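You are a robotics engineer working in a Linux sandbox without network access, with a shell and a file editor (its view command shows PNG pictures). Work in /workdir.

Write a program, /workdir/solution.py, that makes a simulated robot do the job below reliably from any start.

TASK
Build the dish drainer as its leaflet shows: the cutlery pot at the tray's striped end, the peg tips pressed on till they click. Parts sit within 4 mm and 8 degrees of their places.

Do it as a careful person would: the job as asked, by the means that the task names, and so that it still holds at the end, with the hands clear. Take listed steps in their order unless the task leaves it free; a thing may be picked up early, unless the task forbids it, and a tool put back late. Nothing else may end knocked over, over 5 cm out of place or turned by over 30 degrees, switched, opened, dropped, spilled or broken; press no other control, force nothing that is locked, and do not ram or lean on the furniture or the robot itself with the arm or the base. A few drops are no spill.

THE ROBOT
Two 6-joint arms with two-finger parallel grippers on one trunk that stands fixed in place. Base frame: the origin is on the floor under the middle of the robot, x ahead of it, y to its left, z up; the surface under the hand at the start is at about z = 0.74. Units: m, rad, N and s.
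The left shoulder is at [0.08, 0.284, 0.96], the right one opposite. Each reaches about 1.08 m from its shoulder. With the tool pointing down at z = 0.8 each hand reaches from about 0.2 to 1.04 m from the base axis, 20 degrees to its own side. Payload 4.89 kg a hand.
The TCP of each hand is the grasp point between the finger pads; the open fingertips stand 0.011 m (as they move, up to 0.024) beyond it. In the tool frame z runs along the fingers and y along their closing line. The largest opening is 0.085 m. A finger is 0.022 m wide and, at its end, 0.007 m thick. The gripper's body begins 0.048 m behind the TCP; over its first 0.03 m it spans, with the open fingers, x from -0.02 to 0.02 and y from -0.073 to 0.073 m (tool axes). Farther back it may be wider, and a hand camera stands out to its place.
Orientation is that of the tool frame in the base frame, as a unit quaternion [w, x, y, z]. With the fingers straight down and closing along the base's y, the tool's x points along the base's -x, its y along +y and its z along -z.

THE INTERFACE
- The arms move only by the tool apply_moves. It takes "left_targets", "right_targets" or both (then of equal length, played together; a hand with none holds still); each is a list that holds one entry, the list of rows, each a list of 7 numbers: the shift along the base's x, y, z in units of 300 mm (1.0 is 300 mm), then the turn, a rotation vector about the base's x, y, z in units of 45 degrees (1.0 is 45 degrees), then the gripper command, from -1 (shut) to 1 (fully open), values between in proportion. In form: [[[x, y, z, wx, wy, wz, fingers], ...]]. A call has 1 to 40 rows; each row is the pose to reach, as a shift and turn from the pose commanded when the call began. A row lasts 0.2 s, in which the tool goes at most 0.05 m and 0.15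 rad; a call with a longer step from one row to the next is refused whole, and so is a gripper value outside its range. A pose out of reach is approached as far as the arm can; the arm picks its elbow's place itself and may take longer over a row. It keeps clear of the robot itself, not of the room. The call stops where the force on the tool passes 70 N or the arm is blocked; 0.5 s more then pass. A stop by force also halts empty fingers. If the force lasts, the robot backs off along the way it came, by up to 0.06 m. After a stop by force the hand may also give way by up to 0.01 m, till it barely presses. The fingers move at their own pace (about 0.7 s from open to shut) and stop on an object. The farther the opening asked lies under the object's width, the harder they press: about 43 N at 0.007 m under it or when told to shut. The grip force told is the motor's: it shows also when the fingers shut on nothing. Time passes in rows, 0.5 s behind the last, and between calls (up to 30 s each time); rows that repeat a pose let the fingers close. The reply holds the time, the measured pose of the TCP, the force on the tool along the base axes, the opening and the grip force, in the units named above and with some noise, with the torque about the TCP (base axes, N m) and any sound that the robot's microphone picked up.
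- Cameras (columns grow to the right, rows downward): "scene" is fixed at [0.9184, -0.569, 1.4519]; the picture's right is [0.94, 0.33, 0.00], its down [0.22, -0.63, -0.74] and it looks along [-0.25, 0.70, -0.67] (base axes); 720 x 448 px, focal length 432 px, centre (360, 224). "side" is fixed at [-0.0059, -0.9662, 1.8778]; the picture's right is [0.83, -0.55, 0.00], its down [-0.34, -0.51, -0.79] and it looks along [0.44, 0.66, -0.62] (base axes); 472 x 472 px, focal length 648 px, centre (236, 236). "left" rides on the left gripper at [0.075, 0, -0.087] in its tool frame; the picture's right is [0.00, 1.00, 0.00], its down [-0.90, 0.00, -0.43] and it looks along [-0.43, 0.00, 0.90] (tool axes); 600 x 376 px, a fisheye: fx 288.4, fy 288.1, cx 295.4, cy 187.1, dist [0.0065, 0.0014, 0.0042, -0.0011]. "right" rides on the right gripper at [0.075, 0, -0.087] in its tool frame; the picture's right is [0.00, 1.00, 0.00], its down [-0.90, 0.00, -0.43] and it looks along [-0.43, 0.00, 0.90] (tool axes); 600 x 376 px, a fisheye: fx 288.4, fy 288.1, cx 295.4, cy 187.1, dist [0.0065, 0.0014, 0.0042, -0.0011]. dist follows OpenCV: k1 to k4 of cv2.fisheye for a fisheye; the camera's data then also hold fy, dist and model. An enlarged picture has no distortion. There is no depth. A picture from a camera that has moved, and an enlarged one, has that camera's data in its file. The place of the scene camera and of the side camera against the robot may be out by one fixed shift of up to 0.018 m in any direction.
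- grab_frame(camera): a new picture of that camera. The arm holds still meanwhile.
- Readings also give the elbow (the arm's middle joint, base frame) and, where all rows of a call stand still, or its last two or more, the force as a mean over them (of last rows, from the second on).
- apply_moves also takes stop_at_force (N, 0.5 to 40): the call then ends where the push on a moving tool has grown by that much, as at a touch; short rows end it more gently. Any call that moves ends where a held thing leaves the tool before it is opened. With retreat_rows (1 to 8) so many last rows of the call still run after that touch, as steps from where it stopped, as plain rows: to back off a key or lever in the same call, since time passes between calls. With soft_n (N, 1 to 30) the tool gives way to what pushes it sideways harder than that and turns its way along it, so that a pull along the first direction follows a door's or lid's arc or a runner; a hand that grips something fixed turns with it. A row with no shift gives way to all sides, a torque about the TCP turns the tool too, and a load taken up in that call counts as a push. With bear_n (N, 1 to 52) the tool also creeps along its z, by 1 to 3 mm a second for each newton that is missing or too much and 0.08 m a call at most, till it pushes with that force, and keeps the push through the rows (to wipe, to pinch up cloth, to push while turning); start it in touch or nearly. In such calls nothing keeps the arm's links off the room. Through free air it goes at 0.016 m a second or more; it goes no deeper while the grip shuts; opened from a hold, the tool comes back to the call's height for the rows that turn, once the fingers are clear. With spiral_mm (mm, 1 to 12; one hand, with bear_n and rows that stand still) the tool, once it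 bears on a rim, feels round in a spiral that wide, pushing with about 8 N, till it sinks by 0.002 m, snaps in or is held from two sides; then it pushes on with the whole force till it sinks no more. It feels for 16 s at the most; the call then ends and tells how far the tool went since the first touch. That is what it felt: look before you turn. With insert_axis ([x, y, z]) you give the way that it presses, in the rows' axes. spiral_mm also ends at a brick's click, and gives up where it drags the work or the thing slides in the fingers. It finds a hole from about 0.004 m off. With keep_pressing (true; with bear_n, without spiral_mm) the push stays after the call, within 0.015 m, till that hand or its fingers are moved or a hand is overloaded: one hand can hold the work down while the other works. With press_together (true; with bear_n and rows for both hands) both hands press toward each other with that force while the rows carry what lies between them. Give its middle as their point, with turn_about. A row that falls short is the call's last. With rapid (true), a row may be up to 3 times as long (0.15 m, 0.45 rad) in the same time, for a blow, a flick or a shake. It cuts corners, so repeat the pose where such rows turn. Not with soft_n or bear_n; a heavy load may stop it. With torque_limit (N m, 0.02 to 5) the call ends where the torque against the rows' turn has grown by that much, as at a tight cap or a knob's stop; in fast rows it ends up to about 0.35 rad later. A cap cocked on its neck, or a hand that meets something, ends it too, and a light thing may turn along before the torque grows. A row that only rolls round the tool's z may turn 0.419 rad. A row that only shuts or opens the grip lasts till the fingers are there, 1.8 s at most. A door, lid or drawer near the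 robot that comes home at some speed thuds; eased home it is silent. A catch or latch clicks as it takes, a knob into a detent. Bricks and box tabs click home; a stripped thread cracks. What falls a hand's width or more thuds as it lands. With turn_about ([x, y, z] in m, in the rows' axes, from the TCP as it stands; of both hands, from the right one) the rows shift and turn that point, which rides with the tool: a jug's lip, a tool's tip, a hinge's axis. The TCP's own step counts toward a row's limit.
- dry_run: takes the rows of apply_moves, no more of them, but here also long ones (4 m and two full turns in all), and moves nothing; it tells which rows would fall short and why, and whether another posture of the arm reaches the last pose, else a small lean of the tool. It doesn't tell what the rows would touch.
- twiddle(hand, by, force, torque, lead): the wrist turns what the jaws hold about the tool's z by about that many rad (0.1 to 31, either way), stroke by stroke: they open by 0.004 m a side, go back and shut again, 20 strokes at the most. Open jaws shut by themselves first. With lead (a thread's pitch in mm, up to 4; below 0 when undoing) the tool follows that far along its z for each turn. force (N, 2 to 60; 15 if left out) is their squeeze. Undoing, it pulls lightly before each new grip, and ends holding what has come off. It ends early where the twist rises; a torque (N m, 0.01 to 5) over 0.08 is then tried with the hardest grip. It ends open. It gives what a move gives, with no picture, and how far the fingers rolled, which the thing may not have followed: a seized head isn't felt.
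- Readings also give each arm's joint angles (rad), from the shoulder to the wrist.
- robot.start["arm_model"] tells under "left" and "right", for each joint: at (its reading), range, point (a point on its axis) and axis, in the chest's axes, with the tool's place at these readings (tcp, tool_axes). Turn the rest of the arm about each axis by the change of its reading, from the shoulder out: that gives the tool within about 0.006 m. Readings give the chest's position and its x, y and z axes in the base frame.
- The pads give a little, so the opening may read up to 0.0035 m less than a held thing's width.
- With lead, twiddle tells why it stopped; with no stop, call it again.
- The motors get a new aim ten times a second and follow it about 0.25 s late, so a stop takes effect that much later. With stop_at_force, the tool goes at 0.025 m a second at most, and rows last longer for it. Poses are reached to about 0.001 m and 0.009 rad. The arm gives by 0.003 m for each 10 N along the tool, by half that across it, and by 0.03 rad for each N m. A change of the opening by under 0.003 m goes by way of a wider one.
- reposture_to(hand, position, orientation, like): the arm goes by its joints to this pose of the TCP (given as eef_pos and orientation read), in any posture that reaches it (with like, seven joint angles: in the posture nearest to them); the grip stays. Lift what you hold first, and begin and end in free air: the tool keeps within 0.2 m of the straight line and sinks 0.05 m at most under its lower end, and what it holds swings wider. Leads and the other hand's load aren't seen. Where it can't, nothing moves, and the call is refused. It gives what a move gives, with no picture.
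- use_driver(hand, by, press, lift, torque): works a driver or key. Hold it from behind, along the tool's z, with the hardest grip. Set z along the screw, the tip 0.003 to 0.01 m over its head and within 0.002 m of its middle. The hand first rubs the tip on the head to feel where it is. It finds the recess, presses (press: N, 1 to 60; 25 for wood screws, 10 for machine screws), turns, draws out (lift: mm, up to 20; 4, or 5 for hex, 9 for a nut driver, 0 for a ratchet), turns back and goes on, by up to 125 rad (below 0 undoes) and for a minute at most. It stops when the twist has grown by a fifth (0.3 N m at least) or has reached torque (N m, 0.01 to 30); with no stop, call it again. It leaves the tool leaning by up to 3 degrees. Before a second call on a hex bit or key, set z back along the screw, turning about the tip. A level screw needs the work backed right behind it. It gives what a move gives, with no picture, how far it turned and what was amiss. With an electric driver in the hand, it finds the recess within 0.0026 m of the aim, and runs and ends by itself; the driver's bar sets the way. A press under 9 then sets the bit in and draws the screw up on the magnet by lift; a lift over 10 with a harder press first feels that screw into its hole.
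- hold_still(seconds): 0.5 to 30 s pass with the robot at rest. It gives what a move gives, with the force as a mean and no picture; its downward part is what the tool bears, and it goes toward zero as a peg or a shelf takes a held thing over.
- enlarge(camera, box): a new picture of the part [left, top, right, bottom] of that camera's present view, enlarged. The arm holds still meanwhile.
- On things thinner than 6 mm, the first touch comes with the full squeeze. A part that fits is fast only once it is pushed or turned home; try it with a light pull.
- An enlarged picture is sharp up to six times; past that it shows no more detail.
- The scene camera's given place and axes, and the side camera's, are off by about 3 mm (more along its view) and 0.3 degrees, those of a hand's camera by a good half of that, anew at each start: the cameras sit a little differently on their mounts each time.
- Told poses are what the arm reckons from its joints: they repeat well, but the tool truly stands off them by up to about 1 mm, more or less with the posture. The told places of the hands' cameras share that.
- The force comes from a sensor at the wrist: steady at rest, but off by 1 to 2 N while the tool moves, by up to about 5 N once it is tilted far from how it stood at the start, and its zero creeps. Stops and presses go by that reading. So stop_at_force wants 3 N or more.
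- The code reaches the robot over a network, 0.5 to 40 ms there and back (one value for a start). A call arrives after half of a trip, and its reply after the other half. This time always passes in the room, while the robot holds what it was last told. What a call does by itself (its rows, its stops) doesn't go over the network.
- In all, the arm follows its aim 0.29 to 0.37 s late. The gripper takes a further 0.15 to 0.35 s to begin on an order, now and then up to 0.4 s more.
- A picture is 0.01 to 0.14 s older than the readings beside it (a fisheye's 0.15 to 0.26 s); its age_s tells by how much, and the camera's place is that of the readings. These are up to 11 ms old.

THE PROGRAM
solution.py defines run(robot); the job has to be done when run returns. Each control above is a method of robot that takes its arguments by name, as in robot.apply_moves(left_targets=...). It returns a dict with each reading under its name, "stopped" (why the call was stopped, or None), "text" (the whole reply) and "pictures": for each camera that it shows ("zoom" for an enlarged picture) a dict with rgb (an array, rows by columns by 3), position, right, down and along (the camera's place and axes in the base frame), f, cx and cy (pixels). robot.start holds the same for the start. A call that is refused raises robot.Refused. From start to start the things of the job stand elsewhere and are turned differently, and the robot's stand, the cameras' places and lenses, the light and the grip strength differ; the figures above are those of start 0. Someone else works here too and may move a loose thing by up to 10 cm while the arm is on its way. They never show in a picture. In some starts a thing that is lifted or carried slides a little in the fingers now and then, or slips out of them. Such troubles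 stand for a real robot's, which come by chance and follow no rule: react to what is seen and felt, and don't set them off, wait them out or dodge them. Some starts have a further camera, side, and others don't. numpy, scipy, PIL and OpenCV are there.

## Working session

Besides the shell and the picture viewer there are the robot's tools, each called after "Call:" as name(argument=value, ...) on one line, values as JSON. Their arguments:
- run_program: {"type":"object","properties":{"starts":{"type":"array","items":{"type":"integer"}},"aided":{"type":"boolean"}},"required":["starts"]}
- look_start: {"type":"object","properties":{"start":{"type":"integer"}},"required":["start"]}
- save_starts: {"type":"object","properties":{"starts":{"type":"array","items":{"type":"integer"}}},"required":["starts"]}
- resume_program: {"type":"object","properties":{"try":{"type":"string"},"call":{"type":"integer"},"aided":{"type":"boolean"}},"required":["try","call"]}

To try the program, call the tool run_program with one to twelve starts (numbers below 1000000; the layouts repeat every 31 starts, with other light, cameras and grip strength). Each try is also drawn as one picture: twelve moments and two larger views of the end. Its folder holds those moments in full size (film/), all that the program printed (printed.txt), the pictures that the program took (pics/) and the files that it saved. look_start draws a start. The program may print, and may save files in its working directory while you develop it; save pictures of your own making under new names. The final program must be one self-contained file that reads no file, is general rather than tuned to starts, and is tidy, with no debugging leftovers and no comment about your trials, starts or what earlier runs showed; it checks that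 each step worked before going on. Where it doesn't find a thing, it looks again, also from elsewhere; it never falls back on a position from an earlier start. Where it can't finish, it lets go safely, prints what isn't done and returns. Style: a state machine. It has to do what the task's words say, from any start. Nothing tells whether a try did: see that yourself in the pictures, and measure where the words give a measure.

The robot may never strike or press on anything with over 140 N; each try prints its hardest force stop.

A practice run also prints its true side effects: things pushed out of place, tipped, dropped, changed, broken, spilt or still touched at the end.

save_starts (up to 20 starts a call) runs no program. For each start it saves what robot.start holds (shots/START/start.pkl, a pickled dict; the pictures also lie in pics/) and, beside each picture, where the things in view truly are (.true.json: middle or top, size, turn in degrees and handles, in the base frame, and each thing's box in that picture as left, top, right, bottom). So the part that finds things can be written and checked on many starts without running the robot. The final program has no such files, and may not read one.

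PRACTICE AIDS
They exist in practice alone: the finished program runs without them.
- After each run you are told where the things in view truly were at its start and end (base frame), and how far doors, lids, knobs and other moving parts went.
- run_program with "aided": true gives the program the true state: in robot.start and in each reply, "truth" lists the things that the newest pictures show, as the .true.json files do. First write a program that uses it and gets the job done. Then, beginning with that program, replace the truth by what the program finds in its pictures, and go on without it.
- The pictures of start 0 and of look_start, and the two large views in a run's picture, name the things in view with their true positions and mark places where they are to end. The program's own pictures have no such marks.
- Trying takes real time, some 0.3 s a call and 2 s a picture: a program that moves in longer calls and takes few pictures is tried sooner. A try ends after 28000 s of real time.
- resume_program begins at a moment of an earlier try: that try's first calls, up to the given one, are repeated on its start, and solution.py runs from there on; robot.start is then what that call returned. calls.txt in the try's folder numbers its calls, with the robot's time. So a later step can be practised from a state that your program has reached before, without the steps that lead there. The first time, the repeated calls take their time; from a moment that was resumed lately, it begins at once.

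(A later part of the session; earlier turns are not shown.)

```bash
cd /workdir && cat src/50_room.py src/60_finding.py
```

```text
# ------------------------------------------------------------------------- the room and the plans

Plan = namedtuple("Plan", "cost hand grip pick symmetry goal")
STANDOFF, PINCH, EASY_REACH = 50 * MM, 8 * MM, 0.84


def gap(shape, frame, cloud, enough=0.03):
    """How far a shape in this frame stays from a cloud of points, up to a distance that is enough."""
    local = apply(inv(frame), cloud)
    local = local[(abs(local - shape.centre) < shape.size / 2 + enough).all(1)]
    return min(enough, box_distance(local, shape.boxes).min()) if len(local) else enough


def closing_lines(part, grip):
    """The directions, all about level, along which the fingers can shut on a grip of a part."""
    if grip.axis is None:
        spine = part.frame[:3, 2]
        level = unit(np.cross(spine, Z if abs(spine[2]) < 0.98 else X))
        lines = Rotation.from_rotvec(np.outer(np.arange(24) * 15 * DEG, spine)).apply(level)
        return lines[abs(lines[:, 2]) < 0.2]
    line = rotate(part.frame, grip.axis)
    return [line, -line] if abs(line[2]) < 0.72 else []


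class Room:
    """The table, the wall at its left end and the things on it."""

    def __init__(self):
        self.level, self.wall, self.front = 0.74, 0.52, None
        self.bodies, self.lost = [], []

    def group(self, body):
        return [body] + [rider for rider in self.bodies + self.lost if rider.base is body]

    def move(self, body, motion):
        for member in self.group(body):
            member.frame = motion @ member.frame

    def lose(self, body):
        body.base = None
        for member in self.group(body):
            self.bodies.remove(member)
            self.lost.append(member)

    def regain(self, body):
        for member in self.group(body):
            self.lost.remove(member)
            self.bodies.append(member)

    def taken(self, body):
        """Whether a body would reach into one of the known ones."""
        return any(other.distance(body.skin).min() < -3 * MM or body.distance(other.skin).min() < -3 * MM
                   for other in self.bodies if other.shape is not LEAFLET)

    def all(self, shape):
        return [body for body in self.bodies if body.shape is shape]

    def cloud(self, *ignored):
        return np.vstack([np.zeros((0, 3)), *(body.skin for body in self.bodies if body not in ignored)])

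    def hand_gap(self, shape, tool, cloud):
        """The room that a hand has at a tool frame and on its way there along the fingers."""
        wall = self.wall - apply(tool, shape.skin)[:, 1].max()
        return min(wall, *(gap(shape, tool @ pose(-back * Z), cloud, 0.01) for back in (0, 0.02, STANDOFF)))

    def reachable(self, hand, shape, tools, lift):
        """Whether a hand gets to each of the tool frames, back from it and up from it."""
        fine = apply(tools, shape.corners)[..., 2].min(1) > self.level + 1 * MM
        for nearby in (tools, tools @ pose(-STANDOFF * Z), shifted(tools, lift * Z)):
            posture = hand.posture(nearby)
            fine &= posture.possible & (posture.leftmost < self.wall)
        return fine

    def picks(self, part, grip, rough):
        """Tool frames for a grip of a part, and their costs. Rough ones also meet its faces askew."""
        tilts = np.array(list(itertools.product((0, -15, 15, -25, 25, -32, 32) if rough else (0,),
                                                (0, -10, 10, -20, 20, -30, 30, -38, 38, -45, 45, -52, 52)))) * DEG
        leans = (pose(turn=np.outer(tilts[:, 0], X)) @ pose(turn=np.outer(tilts[:, 1], Y))
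                 @ pose((PINCH - fingertip(grip.width)) * Z))
        tools = np.zeros((0, 4, 4))
        for line in closing_lines(part, grip):
            down = unit(line * line[2] - Z)
            upright = axes_pose(apply(part.frame, grip.centre), np.cross(line, down), line, down)
            tools = np.concatenate([tools, upright @ leans])
        fingertips = np.vstack([hand_shape(width).corners for width in (grip.width, grip.opening)])
        lowest = apply(tools, fingertips[fingertips[:, 2] > 0])[..., 2].min(1)
        tools[:, 2, 3] += np.maximum(0, self.level + 2 * MM - lowest)
        return tools, np.resize(grip.cost + abs(tilts) @ (20, 6), len(tools))

    def plan(self, hands, part, goals, rough=False, lift=0.03, limit=25):
        """The cheapest way for one of the hands to take a part to one of the goal frames, if any."""
        around_pick, around_goal, own = self.cloud(part), self.cloud(*self.group(part)), part.skin
        ends = list(itertools.product(goals, part.shape.symmetries))
        motions = np.array([goal @ inv(part.frame @ symmetry) for goal, symmetry in ends])
        best = None
        for (rank, hand), grip in itertools.product(enumerate(hands), part.shape.grips):
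            if 3 * rank + grip.cost > limit:
                continue
            shape = hand_shape(grip.opening)
            picks, costs = self.picks(part, grip, rough)
            costs += 3 * rank + 0.15 * abs(hand.posture(picks).roll)
            costs[~self.reachable(hand, shape, picks, 0.03)] = np.inf
            for i in np.argsort(costs):
                if costs[i] > limit:
                    break
                cost = costs[i] + crowding(self.hand_gap(shape, picks[i], around_pick))
                if cost > limit or gap(shape, picks[i], own) < 1 * MM:
                    continue
                places = motions @ picks[i]
                totals = cost + 0.15 * abs(hand.posture(places).roll) + 3 * angle(places[:, :3, 2], -Z)
                totals[~self.reachable(hand, shape, places, lift)] = np.inf
                for k in np.argsort(totals):
                    if totals[k] > limit:
                        break
                    total = totals[k] + crowding(self.hand_gap(shape, places[k], around_goal))
                    if total < limit:
                        best, limit = Plan(total, hand, grip, picks[i], ends[k][1], ends[k][0]), total - 0.1
        return best

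    def relay(self, hands, part, seat):
        """A plan to lay a part down on a free spot, turned so that it can go to its seat from there."""
        now, spot = part.frame, self.free_spot(part, hands[0])
        goals, handy = pose(spot, np.outer(np.arange(12) * 30 * DEG, Z)) @ part.shape.set_down(np.eye(4)), []
        for part.frame in goals:
            if self.plan(hands, part, [seat.frame], lift=seat.entry + 0.03, limit=4):
                handy.append(part.frame)
        part.frame = now
        return (handy and self.plan(hands, part, handy, rough=True)) or self.plan(hands, part, goals, rough=True)

    def route(self, hand, goal):
        """The lowest free way for a hand and its load: up, across and down to the goal."""
        cloud, start, sweep = self.cloud(hand.load), hand.tool, hand.sweep(goal)
        moving = [Body(hand.shape, np.eye(4))] + ([Body(hand.load.shape, hand.hold)] if hand.load else [])
        corners = np.vstack([apply(body.frame, body.shape.corners) for body in moving])

        def room_at(tool):
            return min(apply(tool, corners)[:, 2].min() - self.level,
                       *(gap(body.shape, tool @ body.frame, cloud) for body in moving))

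        def drawn_in(tools):
            tools = tools.copy()
            from_ends = np.minimum(*(norm(tools[:, :3, 3] - end[:3, 3], axis=1) for end in (start, goal)))
            for _ in range(3):
                posture = hand.posture(tools)
                leftmost = np.maximum(posture.leftmost, apply(tools, corners)[..., 1].max(1))
                tools[:, 1, 3] -= np.maximum(0, leftmost + 0.02 - self.wall) * ramp(from_ends, 0.01, 0.12)
                tools[:, :3, 3] -= posture.outward * np.maximum(0, posture.stretch - FULL_STRETCH)[:, None]
            return tools

        at_start, at_goal = (min(room_at(end), 5 * MM) - 2 * MM for end in (start, goal))
        for level in sweep[:, 2, 3].min() + np.arange(0, 0.4, 0.015):
            across = sweep.copy()
            across[:, 2, 3] = np.maximum(across[:, 2, 3], level)
            up, across, down = (drawn_in(leg) for leg in (in_steps([start, across[0]], 0.03), across,
                                                          in_steps([across[-1], across[-1], goal], 0.03)))
            if (all(room_at(tool) > 0.02 for tool in in_steps([across[0], *across], 0.022))
                    and all(room_at(tool) > at_start for tool in up) and all(room_at(tool) > at_goal for tool in down)):
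                return [*up, *across, *down]
        raise Setback("the %s hand has no free way" % hand.name)

    def viewpoint(self, hand, tool, points):
        """The free tool frame near this one, and not under it, that shows most of the points."""
        offsets = np.array(list(itertools.product(span(0.08, 0.02), span(0.08, 0.02), np.arange(0, 0.13, 0.015))))
        tools, cloud = shifted(tool, offsets), self.cloud(hand.load)
        posture = hand.posture(tools)
        merit = np.array([hand.sees(frame, points).mean() for frame in tools]) - norm(offsets * (2, 2, 1), axis=1)
        if hand.load and hand.load.shape.round:
            foot = apply(hand.hold, 6 * MM * np.array([X, Y, -X, -Y]))
            behind = foot + unit(foot - hand.mount[:3, 3])
            for body in self.bodies:
                if body.base and body.shape.colour == hand.load.shape.colour:
                    merit -= [0.2 * body.hides(apply(frame, behind), apply(frame, hand.mount[:3, 3]), 2 * MM).mean()
                              for frame in tools]
        for i in np.argsort(-merit):
            if (posture.possible[i] and posture.leftmost[i] < self.wall and gap(hand.shape, tools[i], cloud) > 8 * MM
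                    and not (hand.load and gap(hand.load.shape, tools[i] @ hand.hold, cloud) < 8 * MM)):
                return tools[i]
        return tool

    def free_spot(self, part, hand):
        """A place on the table, handy for a hand, where a part can lie turned any way."""
        cloud, radius = self.cloud(part)[::3, :2], norm(part.shape.size) / 2
        spots = np.array([(x, y, self.level) for x in np.arange(self.front + 0.08, 0.9, 0.02)
                          for y in np.arange(-0.26, self.wall - 0.19, 0.02)])
        space = np.array([norm(cloud - spot[:2], axis=1).min() for spot in spots]) - radius
        far = np.maximum(0, norm((spots - SHOULDER * (1, hand.side, 1))[:, :2], axis=1) - 0.75)
        return spots[np.argmin(far + 0.1 * norm(spots - part.centre, axis=1) - 3 * np.minimum(space, 0.04))]

    def tray_shift(self, assembly, places):
        """The free shift of the tray that best brings each hand's places within its easy reach."""
        tray, cloud = assembly[0], self.cloud(*assembly)
        shifts = np.array([(x, y, 0) for x in np.arange(-0.36, 0.041, 0.02) for y in span(0.2, 0.01)])
        costs = 0.15 * norm(shifts, axis=1) + 0.015 * (norm(shifts, axis=1) > MM)
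        for hand, points in places.items():
            reach = norm((points + shifts[:, None] - SHOULDER * (1, hand.side, 1))[..., :2], axis=2)
            costs += np.maximum(0, reach.max(1) - EASY_REACH)
        corners, now = apply(tray.frame, TRAY.corners), gap(TRAY, tray.frame, cloud) - 1 * MM
        for shift in shifts[np.argsort(costs)]:
            if norm(shift) < MM:
                break
            way = in_steps([tray.frame, shifted(tray.frame, shift)], 0.015)
            if (corners[:, 0].min() + shift[0] > self.front + 0.01 and gap(TRAY, way[-1], cloud) > min(now, 0.028)
                    and all(gap(TRAY, frame, cloud) > min(now, 0.015) for frame in way)):
                return shift
        return None


def crowding(room):
    """The cost of having only so much room round the hand."""
    return np.inf if room < 2 * MM else 4 * ramp(room, 9 * MM, 2 * MM) ** 2
# ------------------------------------------------------------------------------ finding things

RECOGNISED = 0.6


def grid(middle, half_x, half_y, step):
    return middle + np.stack(np.meshgrid(span(half_x, step), span(half_y, step), 0), -1).reshape(-1, 3)


def table_edge(views, start, along, outward):
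    """The first point, going outward from the start, on a long straight edge of the table, or None."""
    edge = Shape("table edge")
    edge.line(-along / MM, along / MM, Z, Z, 5)
    edge.box((-1, 1), (-1, 1), (-3, -1))
    places = start + np.outer(np.arange(0, 0.42, 2 * MM), outward)
    scores = edge_scores(views, Body(edge, np.eye(4)), pose(places), 2 * MM)
    first = np.argmax(scores > 0.72 * scores.max())
    return places[first + scores[first:first + 4].argmax()] if scores.max() > 0.3 else None


def find_surroundings(room, views):
    """Find the wall, the table's front edge and the leaflets. Tell whether the first two showed."""
    wall = table_edge(views, np.array([0.76, 0.48, room.level]), 0.3 * X, Y)
    front = table_edge(views, np.array([0.6, 0.05, room.level]), 0.45 * Y, -X)
    if wall is None or front is None:
        return False
    room.wall, room.front = wall[1], front[0]
    board = Body(LEAFLET, np.eye(4))
    places = grid(np.array([room.front + 0.62, -0.2, room.level]), 0.1, 0.6, 0.012)
    frames = np.vstack([pose(places, turn * Z) for turn in span(12 * DEG, 3 * DEG)])
    scores = edge_scores([view for view in views if view.eye[0] > 0.45], board, frames, 9 * MM)
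    while scores.max() > 0.35:
        frame = frames[scores.argmax()]
        room.bodies.append(board.moved(frame))
        scores[abs(frames[:, 1, 3] - frame[1, 3]) < LEAFLET.size[1]] = 0
    return True


def find(room, views, body, places, lying):
    """Look for a lost body, with all that rides on it, at these places. Tell whether it is found."""
    group, best = room.group(body), Fit(None, RECOGNISED, 0)
    for rest in body.shape.rests if lying else body.shape.rests[:1]:
        lay = rest @ inv(body.frame)
        for motion in likely_motions(views, body.moved(lay), places, 4 * MM, 10, room.bodies):
            found = best_fit(views, group, [motion @ lay], ON_TABLE, room.bodies, reaches=(6 * MM, 3 * MM, 2 * MM))
            if found.share > best.share and found.seen > 20 and not room.taken(body.moved(found.motion)):
                best = found
    if best.seen:
        room.move(body, best.motion)
        room.regain(body)
    return bool(best.seen)


def track(room, views, bodies, loose, axes=None):
    """Fit bodies that are about where they were. Return the fit, or None if they do not show."""
    axes = pose(bodies[0].centre) if axes is None else axes
    found = fit(views, bodies, loose, room.bodies, axes, reaches=(2 * MM, 1.5 * MM, 1 * MM))
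    nudges = [size * loose * way for way in np.eye(6) if loose @ way > (3 * DEG if way[3:].any() else 3 * MM)
              for size in (-0.5, 0.5, -1, 1, -2, 2)]
    for good_enough, tries in ((0.92, [np.zeros(6)]), (0.75, nudges)):
        if found.share < good_enough:
            starts = [axes @ pose(nudge[:3], nudge[3:]) @ inv(axes) for nudge in tries]
            other = best_fit(views, bodies, starts, loose, room.bodies, axes=axes, reaches=(6 * MM, 3 * MM, 1.5 * MM, 1 * MM))
            found = other if other.share > found.share + 0.05 else found
    return found if found.share > RECOGNISED and found.seen > 15 else None
```

```bash
cd /workdir && cat src/70_job.py src/90_debug.py; ls; ls dev; cat dev/ed.py dev/lib.py dev/sim.py
```

```text
# ------------------------------------------------------------------------------------- the job

IN_SEAT = looseness((1, 1, 0.2), (0.01, 0.01, 1))
IN_HOLE = looseness((0.2, 0.2, 0.2), (1, 1, 0.01))
IN_HAND = looseness((4, 0.2, 4), (0.2, 4, 0.2))
PARKING = np.array([0.42, 0.28, 1.36])


class Seat:
    """Where a part belongs, and from how high above that it is guided.

    A mate names the seat of a support, a point of that support, and the part's point that meets it.
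    """

    def __init__(self, shape, entry, *mates):
        self.shape, self.entry, self.part = shape, entry * MM, None
        self.supports = [seat for seat, _, _ in mates]
        self.theirs, self.own = (np.array([mate[i] for mate in mates]) * MM for i in (1, 2))

    @property
    def points(self):
        return np.array([apply(seat.part.frame if seat.part else seat.frame, point)
                         for seat, point in zip(self.supports, self.theirs)])

    @property
    def frame(self):
        points = self.points
        theirs, own = points[-1] - points[0], self.own[-1] - self.own[0]
        turn = np.arctan2(theirs[1], theirs[0]) - np.arctan2(own[1], own[0])
        return pose(points.mean(0), turn * Z) @ pose(-self.own.mean(0))


def leaflet_steps(tray):
    """The seats of all parts, in the leaflet's order."""
    base, sides = Seat(TRAY, 0), (-1, 1)
    base.part = tray
    bearers = [Seat(BEARER, 10, *((base, (BEARER_AT * end, 75 * side, TRAY_FLOOR), (75 * side, 0, 0)) for side in sides))
               for end in sides]
    rails = [Seat(RAIL, 16, *((bearer, (RAIL_AT * side, 0, 28), (BEARER_AT * end, 0, 16))
                              for end, bearer in zip(sides, bearers))) for side in sides]
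    long_pegs, short_pegs = ([Seat(peg, HOLE_DEPTH, (rail, (x, 0, RAIL_HEIGHT), (0, 0, HOLE_DEPTH)))
                              for x in holes for rail in rails]
                             for peg, holes in ((LONG_PEG, [LONG_HOLE]), (SHORT_PEG, SHORT_HOLES)))
    proud = 125 - HOLE_DEPTH
    pot = Seat(POT, proud, *((peg, (0, 0, 125), (POT_HOLE, RAIL_AT * side, proud)) for side, peg in zip(sides, long_pegs)))
    tips = [Seat(TIP, TIP_DEPTH, (peg, (0, 0, 125), (0, 0, TIP_DEPTH))) for peg in long_pegs]
    divider = Seat(DIVIDER, 85 - POT_FLOOR, *((pot, (25 * side, 0, 85), (25 * side, 0, 85 - POT_FLOOR)) for side in sides))
    return [*bearers, *rails, *long_pegs, pot, *tips, divider, *short_pegs]


class Job:
    """The state machine: each state is a method that returns the next state, or None at the end."""

    def __init__(self, robot):
        self.robot, self.room = robot, Room()
        self.left, self.right = Hand(robot, "left", 1), Hand(robot, "right", -1)
        self.tray, block = Body(TRAY, np.eye(4)), Body(BLOCK, np.eye(4))
        self.room.lost = [self.tray, block, *(Body(shape, socket, block) for shape, socket in SOCKETS),
                          *(Body(shape, np.eye(4)) for shape in (POT, RAIL, RAIL, BEARER, BEARER, TIP, TIP))]
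        self.seats = leaflet_steps(self.tray)
        self.hand = self.seat = self.part = self.plan = None
        self.relaying = False
        self.setbacks = 0

    def run(self):
        state = self.get_ready
        while state:
            try:
                state = state()
            except (Setback, self.robot.Refused) as trouble:
                print("Setback in %s: %s." % (state.__name__, trouble))
                self.setbacks += 1
                state = self.recover if self.setbacks < 4 else self.finish

    # ---- helpers

    def use(self, hand):
        """Make this the working hand, with the other one parked."""
        if self.hand and self.hand is not hand:
            self.park()
        self.hand = hand

    def park(self):
        self.travel(downward(PARKING * (1, self.hand.side, 1)))

    def travel(self, goal):
        self.hand.follow(*self.room.route(self.hand, goal))

    def hands_for(self, shape):
        return (self.left, self.right) if shape in (TRAY, BEARER, RAIL) else (self.right, self.left)

    def locate(self, bodies, points):
        """Look at bodies, closely round the points, and bring their frames up to date."""
        room, views = self.room, [self.hand.view(), self.hand.view(points)]
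        base = bodies[0].base or bodies[0]
        found = track(room, views, room.group(base), ON_TABLE)
        if not found:
            room.lose(base)
            raise Setback("the %s is not where it was" % base.shape.name)
        room.move(base, found.motion)
        for body in bodies:
            if body is not base:
                found = track(room, views, [body], IN_HOLE if body.shape.size[2] > 0.075 and body.shape is not POT else IN_SEAT, body.frame)
                if not found:
                    room.lose(body)
                    raise Setback("the %s is not where it was" % body.shape.name)
                room.move(body, found.motion)

    def locate_load(self):
        hand, part = self.hand, self.part
        found = track(self.room, [hand.view(part.skin)], [part], IN_HAND, hand.tool @ pose(0.015 * Z))
        if not found:
            raise Setback("the %s does not show in the hand" % part.shape.name)
        self.room.move(part, found.motion)
        hand.hold = inv(hand.tool) @ part.frame

    def take_hold(self):
        hand, grip = self.hand, self.plan.grip
        hand.follow(self.plan.pick @ pose(-0.03 * Z))
        if not hand.feel_to(self.plan.pick, 8):
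            raise Setback("the fingers met something at the %s" % self.part.shape.name)
        hand.open_to(0)
        if abs(hand.width - grip.width + 1 * MM) > (0.5 * grip.width + 2 * MM if self.relaying else 4 * MM):
            raise Setback("the fingers did not get the %s" % self.part.shape.name)

    def let_go(self):
        self.hand.open_to(self.plan.grip.opening)
        self.hand.follow(self.hand.tool @ pose(-STANDOFF * Z), step=0.02)

    # ---- states

    def get_ready(self):
        for self.hand in (self.left, self.right):
            self.park()
            self.hand.calibrate()
        self.hand = None
        return self.survey

    def survey(self):
        room, views = self.room, []
        for hand in (self.right, self.left):
            self.use(hand)
            hand.opening = WIDE_OPEN
            for x, pitch in ((0.35, 0), (0.58, 0), (0.8, 15 * DEG)):
                self.travel(downward((x, 0.26 * hand.side, room.level + 0.34), pitch))
                views.append(hand.view())
        if room.front is None and not find_surroundings(room, views):
            raise Setback("the table's edges do not show")
        places = grid(np.array([room.front + 0.42, room.wall - 0.62, room.level]), 0.42, 0.62, 4 * MM)
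        for body in [body for body in room.lost if not body.base]:
            find(room, views, body, places, self.plan is not None)
        if not self.plan and not room.lost:
            room.level = np.median([body.frame[2, 3] for body in room.bodies if not body.base])
        if room.lost:
            raise Setback("the %s does not show" % room.lost[0].shape.name)
        return self.choose

    def choose(self):
        room, empty = self.room, [seat for seat in self.seats if not seat.part]
        if not empty:
            return self.finish
        self.seat = seat = empty[0]
        self.relaying = False
        if seat.shape in (BEARER, LONG_PEG):
            places = {hand: np.array([seat.frame[:3, 3] for seat in empty if self.hands_for(seat.shape)[0] is hand])
                      for hand in (self.left, self.right)}
            shift = room.tray_shift(room.group(self.tray), {hand: at for hand, at in places.items() if len(at)})
            if shift is not None:
                self.part, self.plan = self.tray, room.plan(self.hands_for(TRAY), self.tray, [shifted(self.tray.frame, shift)])
                if self.plan:
                    return self.approach
        hands = self.hands_for(seat.shape)
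        loose = [part for part in room.all(seat.shape) if part.base is not self.tray]
        loose.sort(key=lambda part: norm(part.centre - (0.3, 0, 0.74)))
        for self.part in loose:
            self.plan = room.plan(hands, self.part, [seat.frame], lift=seat.entry + 0.03, limit=9)
            if self.plan:
                return self.approach
        self.relaying = True
        for self.part in loose:
            self.plan = room.relay(hands, self.part, seat)
            if self.plan:
                return self.approach
        raise Setback("no hand can get at a %s" % seat.shape.name)

    def approach(self):
        plan, part = self.plan, self.part
        self.use(plan.hand)
        self.hand.opening = plan.grip.opening
        self.travel(plan.pick @ pose(-STANDOFF * Z))
        before = part.frame
        self.locate([part], part.skin)
        self.plan = plan._replace(pick=part.frame @ inv(before) @ plan.pick)
        if norm((self.plan.pick - plan.pick)[:3, 3]) > 8 * MM:
            return self.choose
        return self.draw_tray if part is self.tray else self.grasp

    def draw_tray(self):
        self.take_hold()
        shift = (self.plan.goal - self.tray.frame)[:3, 3] * (1, 1, 0)
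        start = self.hand.tool
        self.hand.feel_to(shifted(start, shift), 15, step=0.02)
        self.room.move(self.tray, pose((self.hand.tool - start)[:3, 3] * (1, 1, 0)))
        self.let_go()
        self.locate([self.tray], self.tray.skin)
        return self.choose

    def grasp(self):
        hand, part = self.hand, self.part
        self.take_hold()
        part.frame, part.base = part.frame @ self.plan.symmetry, None
        hand.load, hand.hold = part, inv(hand.tool) @ part.frame
        hand.follow(shifted(hand.tool, 0.03 * Z), step=8 * MM)
        return self.set_aside if self.relaying else self.carry

    def set_aside(self):
        hand = self.hand
        self.travel(shifted(self.plan.goal, 0.03 * Z) @ inv(hand.hold))
        hand.feel_to(shifted(self.plan.goal, -5 * MM * Z) @ inv(hand.hold), 4, step=2 * MM)
        self.let_go()
        self.locate([self.part], self.part.skin)
        return self.choose

    def carry(self):
        hand, seat = self.hand, self.seat
        marks = np.vstack([seat.points + way * 8 * MM for way in (X, Y, -X, -Y)])
        self.travel(self.room.viewpoint(hand, shifted(seat.frame, (seat.entry + 0.02) * Z) @ inv(hand.hold), marks))
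        self.locate_load()
        self.locate(list(dict.fromkeys(support.part for support in seat.supports)),
                    np.vstack([seat.points + way * 0.04 for way in (X, Y, -X, -Y, -Z)]))
        return self.insert

    def insert(self):
        hand, seat = self.hand, self.seat
        home = seat.frame @ inv(hand.hold)
        hand.follow(shifted(home, (seat.entry + 0.02) * Z), shifted(home, (seat.entry + 5 * MM) * Z), step=0.02)
        if hand.feel_to(shifted(home, (seat.entry - 6 * MM) * Z), 5, step=1.5 * MM):
            hand.feel_to(shifted(home, -1.5 * MM * Z), 10, step=2 * MM if seat.entry < 0.03 else 4.5 * MM)
        high = (hand.tool - home)[2, 3]
        if high > 3 * MM:
            hand.follow(shifted(home, (seat.entry + 0.02) * Z), step=8 * MM)
            raise Setback("the %s stopped %.0f mm too high" % (seat.shape.name, high / MM))
        if seat.shape is TIP:
            hand.press_down(12, 4)
        return self.release

    def release(self):
        self.let_go()
        self.seat.part, self.part.base = self.part, self.tray
        self.locate([self.part], self.part.skin)
        self.setbacks = 0
        return self.choose

    def recover(self):
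        hand = self.hand
        if hand.load and hand.width > self.plan.grip.width - 3 * MM:
            return self.carry
        if hand.load:
            self.room.lose(hand.load)
        if self.plan:
            self.let_go()
        return self.survey

    def finish(self):
        self.park()
        return None


def run(robot):
    Job(robot).run()
# ======================================================================== DEBUG (dev builds only)
import pickle, time, traceback, builtins
np.set_printoptions(precision=1, suppress=True, linewidth=200)
_LOG = open("log.txt", "w"); _N = [0]; _J = []; _OUT = []
def log(*a): builtins.print(*a, file=_LOG, flush=True)
def print(*a): log("PRINT", *a); _OUT.append(" ".join(map(str, a))[:110])
def _show(f): return "%s r%s" % (f[:3, 3] * 1000, Rotation.from_matrix(f[:3, :3]).as_euler("ZYX") / DEG)
def _overlay(view, bodies, others):
    im = view.lens["rgb"][:, :, ::-1].copy()
    p, a, c = visible_edges(view, bodies, others)
    if len(p):
        o, s = nearby_edges(view, p, a, c, 1 * MM); ok = ((abs(o) < 0.25 * MM + view.pixel_size(p)[:, None]) & (s > 0.4)).any(1)
        for u, v, k in zip(*view.pixels(p), ok): cv2.circle(im, (int(u * 16), int(v * 16)), 12, (255, 0, 0) if k else (0, 0, 255), -1, cv2.LINE_AA, 4)
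    return im
def _pack(bs): return [(b.shape.name, b.frame.copy()) for b in bs]
_vi = View.__init__
def _view_init(self, picture, frame, covers=()):
    _vi(self, picture, frame, covers); _N[0] += 1; self.n = _N[0]
    pickle.dump(({k: (cv2.imencode(".png", v)[1] if k == "rgb" else v) for k, v in picture.items()}, frame, [np.float32(c) for c in covers]), open("v%03d.pkl" % self.n, "wb"))
View.__init__ = _view_init
_track = track; _T = []
def track(room, views, bodies, loose, *a, **k):
    r = _track(room, views, bodies, loose, *a, **k); b = bodies[0]
    _T.append(([v.n for v in views], _pack(bodies), _pack([o for o in room.bodies if o not in bodies]), loose, a, r and tuple(r), _J[0].robot.truth))
    pickle.dump(_T, open("tracks.pkl", "wb"))
    log("   track#%d v%d %s(%d)" % (len(_T) - 1, views[-1].n, b.shape.name, len(bodies)), r and "share %.2f n%d d%s t%s -> %s" % (r.share, r.seen, (b.moved(r.motion).centre - b.centre) * 1000, turn_between(np.eye(4), r.motion) / DEG, _show(r.motion @ b.frame)))
    return r
_find = find
def find(room, views, body, *a, **k):
    t = time.time(); r = _find(room, views, body, *a, **k); log("   find v%d" % views[-1].n, body.shape.name, r, _show(body.frame), "%.1fs" % (time.time() - t)); return r
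class _Robot:
    def __init__(s, r): s.r = r; s.start = r.start; s.Refused = r.Refused; s.n = 0; s.truth = None; s.t = {}
    def __getattr__(s, name):
        def call(**k):
            t = time.time(); o = getattr(s.r, name)(**k); s.n += 1; s.t[name] = s.t.get(name, 0) + time.time() - t
            if name != "apply_moves": s.truth = o.get("truth")
            if name == "apply_moves":
                h = "left" if "left_targets" in k else "right"
                extra = [l for l in o["text"].split("\n") if not l.startswith(("left_", "right_", "chest", "time", "left joints", "right joints"))]
                log("     c%d t%.0f %s n%d" % (s.n, o["time"], h[0], len(k[h + "_targets"][0])), " ".join("%s=%s" % (a[:6], b) for a, b in k.items() if "targets" not in a and "axis" not in a), np.array(o[h + "_eef_pos"]) * 1000, "F", np.array(o[h + "_ft_force"]), "w%.1f g%.0f" % (o[h + "_grip_width"] * 1000, o[h + "_gripper_force"]), *[e[:200] for e in extra])
            return o
        return call
def _wrap(name):
    f = getattr(Job, name)
    def g(self):
        log(name.upper(), self.part.shape.name if self.part and name != "choose" else ""); t = time.time()
        r = f(self)
        if name == "choose" and self.plan:
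            p = self.plan; log("   plan %s %s cost %.1f grip %s tilt %.0f relay %s %.1fs goal %s" % (self.part.shape.name, p.hand.name, p.cost, p.grip.centre * 1000, angle(p.pick[:3, 2], -Z) / DEG, self.relaying, time.time() - t, _show(p.goal)))
        if name == "survey": log("   room", self.room.level, self.room.wall, self.room.front, *[_show(b.frame) for b in self.room.all(LEAFLET)])
        if name in ("insert", "release", "check"): log("   OFF", _show(inv(self.seat.frame) @ self.part.frame))
        return r
    g.__name__ = name; setattr(Job, name, g)
_names = list(Job.__dict__)
for _n in _names[_names.index("get_ready"):]:
    if not _n.startswith("_"): _wrap(_n)
def run(robot):
    t = time.time(); j = Job(_Robot(robot)); _J.append(j)
    try: j.run()
    except Exception: log(traceback.format_exc()); _OUT.append(traceback.format_exc()[-500:])
    builtins.print("\n".join(_OUT[-6:])); builtins.print("seated", sum(bool(s.part) for s in j.seats), "calls", j.robot.n, "%.0fs" % (time.time() - t), {k[:4]: round(v) for k, v in j.robot.t.items()})
build.sh
dev
log.txt
pics
runs
shots
solution.py
src
start0
view
ba.pkl
ba.py
base0.py
common.py
dims.py
ed.py
kin0.py
layouts.py
lg
lib.py
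mont.py
sim.py
st.py
tools_sum.py
tr.py
walls.pkl
# transactional edit helpers: nothing is written unless the whole script passes
import glob,atexit,sys
F={f:open(f).read() for f in sorted(glob.glob('/workdir/src/*.py'))};_bad=[]
_h=sys.excepthook
def _hook(*a):_bad.append(1);print('EDIT FAILED (nothing written):',str(a[1])[:300])
sys.excepthook=_hook
atexit.register(lambda:_bad or [open(f,'w').write(t) for f,t in F.items()])
def _hits(a):
    h=[f for f in F if a in F[f]];m=[f for f in h if 'debug' not in f];return m or h
def rep(a,b,count=1):
    hits=_hits(a);n=sum(F[f].count(a) for f in hits)
    assert n>=1 and (count==0 or n==count),(n,a)
    for f in hits:F[f]=F[f].replace(a,b)
def between(a,z,b):
    hits=_hits(a);assert len(hits)==1,(hits,a)
    t=F[hits[0]];assert t.count(a)==1,a;i=t.index(a);assert not z or z in t[i+len(a):],('end',z);j=t.index(z,i+len(a)) if z else len(t);F[hits[0]]=t[:i]+b+t[j:]
import glob,sys
sys.path.insert(0,'/workdir/dev')
from common import load,truth,stack,row,ortho,ticks,plane
import pickle,json
for _f in sorted(glob.glob('/workdir/src/[0-8]*.py')):exec(compile(open(_f).read(),_f,'exec'))
np.set_printoptions(precision=2,suppress=True,linewidth=170)
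def overlay(view,bodies,others=(),scale=1):
    im=cv2.resize(view.lens['rgb'][:,:,::-1],None,fx=scale,fy=scale,interpolation=cv2.INTER_CUBIC if scale>=1 else cv2.INTER_AREA).copy()
    if not bodies:return im
    p,a,c=visible_edges(view,bodies,others)
    if not len(p):return im
    o,s=nearby_edges(view,p,a,c,1*MM);ok=((abs(o)<0.25*MM+view.pixel_size(p)[:,None])&(s>0.4)).any(1)
    for u,v,k in zip(*view.pixels(p),ok):cv2.circle(im,(int(((u+.5)*scale-.5)*16),int(((v+.5)*scale-.5)*16)),14,(255,0,0) if k else (0,0,255),-1,cv2.LINE_AA,4)
    return im
def resid(view,body,others=(),reach=1.5*MM):
    p,a,c=visible_edges(view,[body],others);o,s=nearby_edges(view,p,a,c,reach)
    b=(s*np.exp(-0.5*(o/(reach*.6))**2)).argmax(1);r=np.arange(len(p))
    return apply(inv(body.frame),p),rotate(inv(body.frame),c),o[r,b],s[r,b]
def true_bodies(things):
    out=[]
    for t in things:
        f=pose((*t['centre'][:2],t['foot_top_z'][0]),t['yaw']*DEG*Z);n=t['name']
        S={'enamel drainer tray':TRAY,'notched bearer':BEARER,'drilled rail':RAIL,'cutlery pot':POT,'peg tip':TIP,'short peg':SHORT_PEG,'long peg':LONG_PEG,'pot divider':DIVIDER}.get(n)
        if S is None:continue
        if S is BEARER:f=f@pose(turn=np.pi/2*Z)
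        if S is POT:f=f@pose((0.0165,0,0))
        if S is DIVIDER:out.append(Body(BLOCK,pose((t['centre'][0]-0.105,t['centre'][1],0.74))))
        out.append(Body(S,f))
    return out
def show(f):return f'{f[:3,3]*1000} rot {Rotation.from_matrix(f[:3,:3]).as_euler("ZYX")/DEG}'
SH={s.name:s for s in(TRAY,BEARER,RAIL,POT,TIP,DIVIDER,SHORT_PEG,LONG_PEG,BLOCK,LEAFLET)}
def rundir(r):return glob.glob(f'/workdir/runs/{r}')[0] if 'start' in r else sorted(glob.glob(f'/workdir/runs/*_start{r}'))[-1]
def vload(r,n):
    p,f,c=pickle.load(open(f'{rundir(r)}/v{n:03d}.pkl','rb'));p['rgb']=cv2.imdecode(p['rgb'],1);return View(p,f,c)
def unpack(l):return [Body(SH[n],f) for n,f in l]
def tracks(r):return pickle.load(open(rundir(r)+'/tracks.pkl','rb'))
def face(v,frame,o,ex,ey,hx,hy,res):
    xs=np.arange(-hx,hx+res/2,res);ys=np.arange(hy,-hy-res/2,-res);A,B=np.meshgrid(xs,ys)
    P=apply(frame,((np.array(o)+A.reshape(-1,1)*ex+B.reshape(-1,1)*ey)*MM));u,w=v.pixels(P)
    return ticks(cv2.remap(v.lens['rgb'],np.float32(u).reshape(A.shape),np.float32(w).reshape(A.shape),cv2.INTER_CUBIC)[:,:,::-1].copy(),hx*MM,hy*MM,res*MM,0.002,5)
def tracked(r,i):
    t=tracks(r)[i];return vload(r,t[0][-1]),unpack(t[1])[0].moved(t[5][0])
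# offline planning check on true layouts (no robot, no pictures)
import sys,time;sys.path.insert(0,'/workdir/dev')
from lib import *
W=pickle.load(open('dev/walls.pkl','rb'))
class Fake:
    Refused=KeyError
    def __init__(s,st):s.start=st
    def grab_frame(s,camera):return s.start
def sim(s,perturb=None):
    st=pickle.load(open(f'shots/{s}/start.pkl','rb'));j=Job(Fake(st));R=j.room;B=true_bodies(truth(s));R.lost=[]
    blk=[b for b in B if b.shape is BLOCK][0]
    for b in B:
        if b.shape is TRAY:j.tray.frame=b.frame;b=j.tray
        if b.shape in(SHORT_PEG,LONG_PEG,DIVIDER):b.base=blk
        R.bodies.append(b)
    tip=R.all(TIP)[0];R.bodies.append(Body(TIP,shifted(tip.frame,(-0.05,-0.05,0))))
    R.wall,R.front,L=W[s]
    if s in(1,13):R.front={1:0.22,13:0.3}[s]
    if s in(1,6,20,23,28):L=pose((R.front+0.62,0.1,0.74))
    if s==8:R.front=0.33
    R.bodies.append(Body(LEAFLET,L));o=[];t0=time.time()
    if perturb:perturb(R)
    def go(h,g):
        w=R.route(h,g);P=h.posture(np.array(w))
        if (P.stretch>0.812).any() or (abs(P.roll)>3.0).any():o.append('!reach')
        h.tool=g
        if h.load:h.load.frame=g@h.hold
    for h in(j.left,j.right):h.tool=downward(PARKING*(1,h.side,1))
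    try:
      for it in range(30):
        if j.choose()!=j.approach:break
        p=j.plan;h=p.hand;part=j.part;tilt=angle(p.pick[:3,2],-Z)/DEG
        if part is j.tray:o.append('tray%s'%((p.goal-part.frame)[:2,3]*100).round())
        elif tilt>1 or j.relaying or p.cost>1.4:o.append('%s%s:%s%.0f°c%.0f'%('RELAY ' if j.relaying else '',part.shape.name[:4],h.name[0],tilt,p.cost))
        h.opening=h.width=p.grip.opening;go(h,p.pick@pose(-STANDOFF*Z));part.frame=part.frame@p.symmetry;hold=inv(p.pick)@part.frame
        if part is not j.tray:
            part.base=None;h.load,h.hold=part,hold;h.opening=0;h.width=p.grip.width;h.tool=shifted(p.pick,0.03*Z);go(h,shifted(p.goal,((0 if j.relaying else j.seat.entry)+0.025)*Z)@inv(hold));h.load=None
            if not j.relaying:j.seat.part=part;part.base=j.tray
        R.move(part,p.goal@inv(part.frame));h.tool=p.goal@inv(hold)@pose(-STANDOFF*Z)
    except Setback as e:o.append('FAIL %s (%s)'%(e,j.part.shape.name))
    print(s,sum(bool(x.part) for x in j.seats),*o,'%.0fs'%(time.time()-t0),flush=True)
if __name__=='__main__':
    for s in eval(sys.argv[1]):sim(s)
```

```bash
cd /workdir; ls runs; du -sh runs; df -h . | tail -1; cat dev/lg dev/tr.py dev/st.py
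```

```text
003_start2
004_start2
005_start2
006_start16
006_start6
007_start16
008_start0
008_start11
008_start25
008_start27
008_start7
008_start9
836M	runs
/dev/vda        252G  2.4G   79G   3% /
#!/bin/bash
# lg START before after [pattern]
d=$(ls -d /workdir/runs/*_start$1 | tail -1)
grep -B${2:-6} -A${3:-2} -E "${4:-PRINT}" $d/log.txt | sed -E 's/ +/ /g;s/\[ /[/g;s/ \]/]/g;s/track//;s/share //;s/stopped in row ([0-9]+) \([a-z]+ hand\): the force on the tool changed.*/FORCESTOP \1/;s/; the commanded.*//;s/-0\.([] ])/0\1/g;s/\.([] ])/\1/g' | cut -c1-${W:-140}
# tr.py RUN scale idx[f]...  -> view/a.png ; suffix f = fisheye view
import sys;sys.path.insert(0,'/workdir/dev')
from lib import *
r=sys.argv[1];sc=float(sys.argv[2]);T=tracks(r);ims=[]
for a in sys.argv[3:]:
    if ':' in a:r,a=a.split(':');T=tracks(r)
    t=T[int(a.rstrip('f'))];v=vload(r,t[0][0 if a.endswith('f') else -1]);B=unpack(t[1]);O=unpack(t[2])
    if t[5]:B=[b.moved(t[5][0]) for b in B]
    im=overlay(v,B,O,sc);cv2.putText(im,r+':'+a,(4,16),0,0.55,(255,0,255),1);ims.append(im)
n=int(1850/(600*sc));stack([row(ims[i:i+n]) for i in range(0,len(ims),n)],'a')
# in-hand movements and low shares over runs
import re,sys,glob,numpy as np
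def vec(s):return np.array(s.split(),float)
for d in sorted(glob.glob('/workdir/runs/%s_start*'%sys.argv[1])):
    st='';plan='';first=False;o=[]
    for l in open(d+'/log.txt'):
        if l[0].isupper() and not l.startswith('PRINT'):st=l.split()[0];first=True
        m=re.search(r'plan .* grip \[(.*?)\] tilt (\d+)',l)
        if m:plan='g%d t%s'%(vec(m[1])[0],m[2])
        m=re.search(r'track#(\d+) v\d+ (.*)\((\d+)\) (None|share (\S+) n(\d+) d\[(.*?)\] t\[(.*?)\])',l)
        if m:
            if m[4]=='None':o.append(f'#{m[1]} {st[:3]} {m[2]} NONE');continue
            dd,t=np.linalg.norm(vec(m[7])),np.linalg.norm(vec(m[8]))
            if float(m[5])<float(sys.argv[2]) or dd>float(sys.argv[3]) or t>1.5:o.append(f'#{m[1]} {st[:3]} {m[2]} {m[5]} d{dd:.1f} t{t:.1f}'+(' '+plan if st=='CARRY' and first else ''))
            first=False
    print(d.split('start')[1]+':',' | '.join(o))
```

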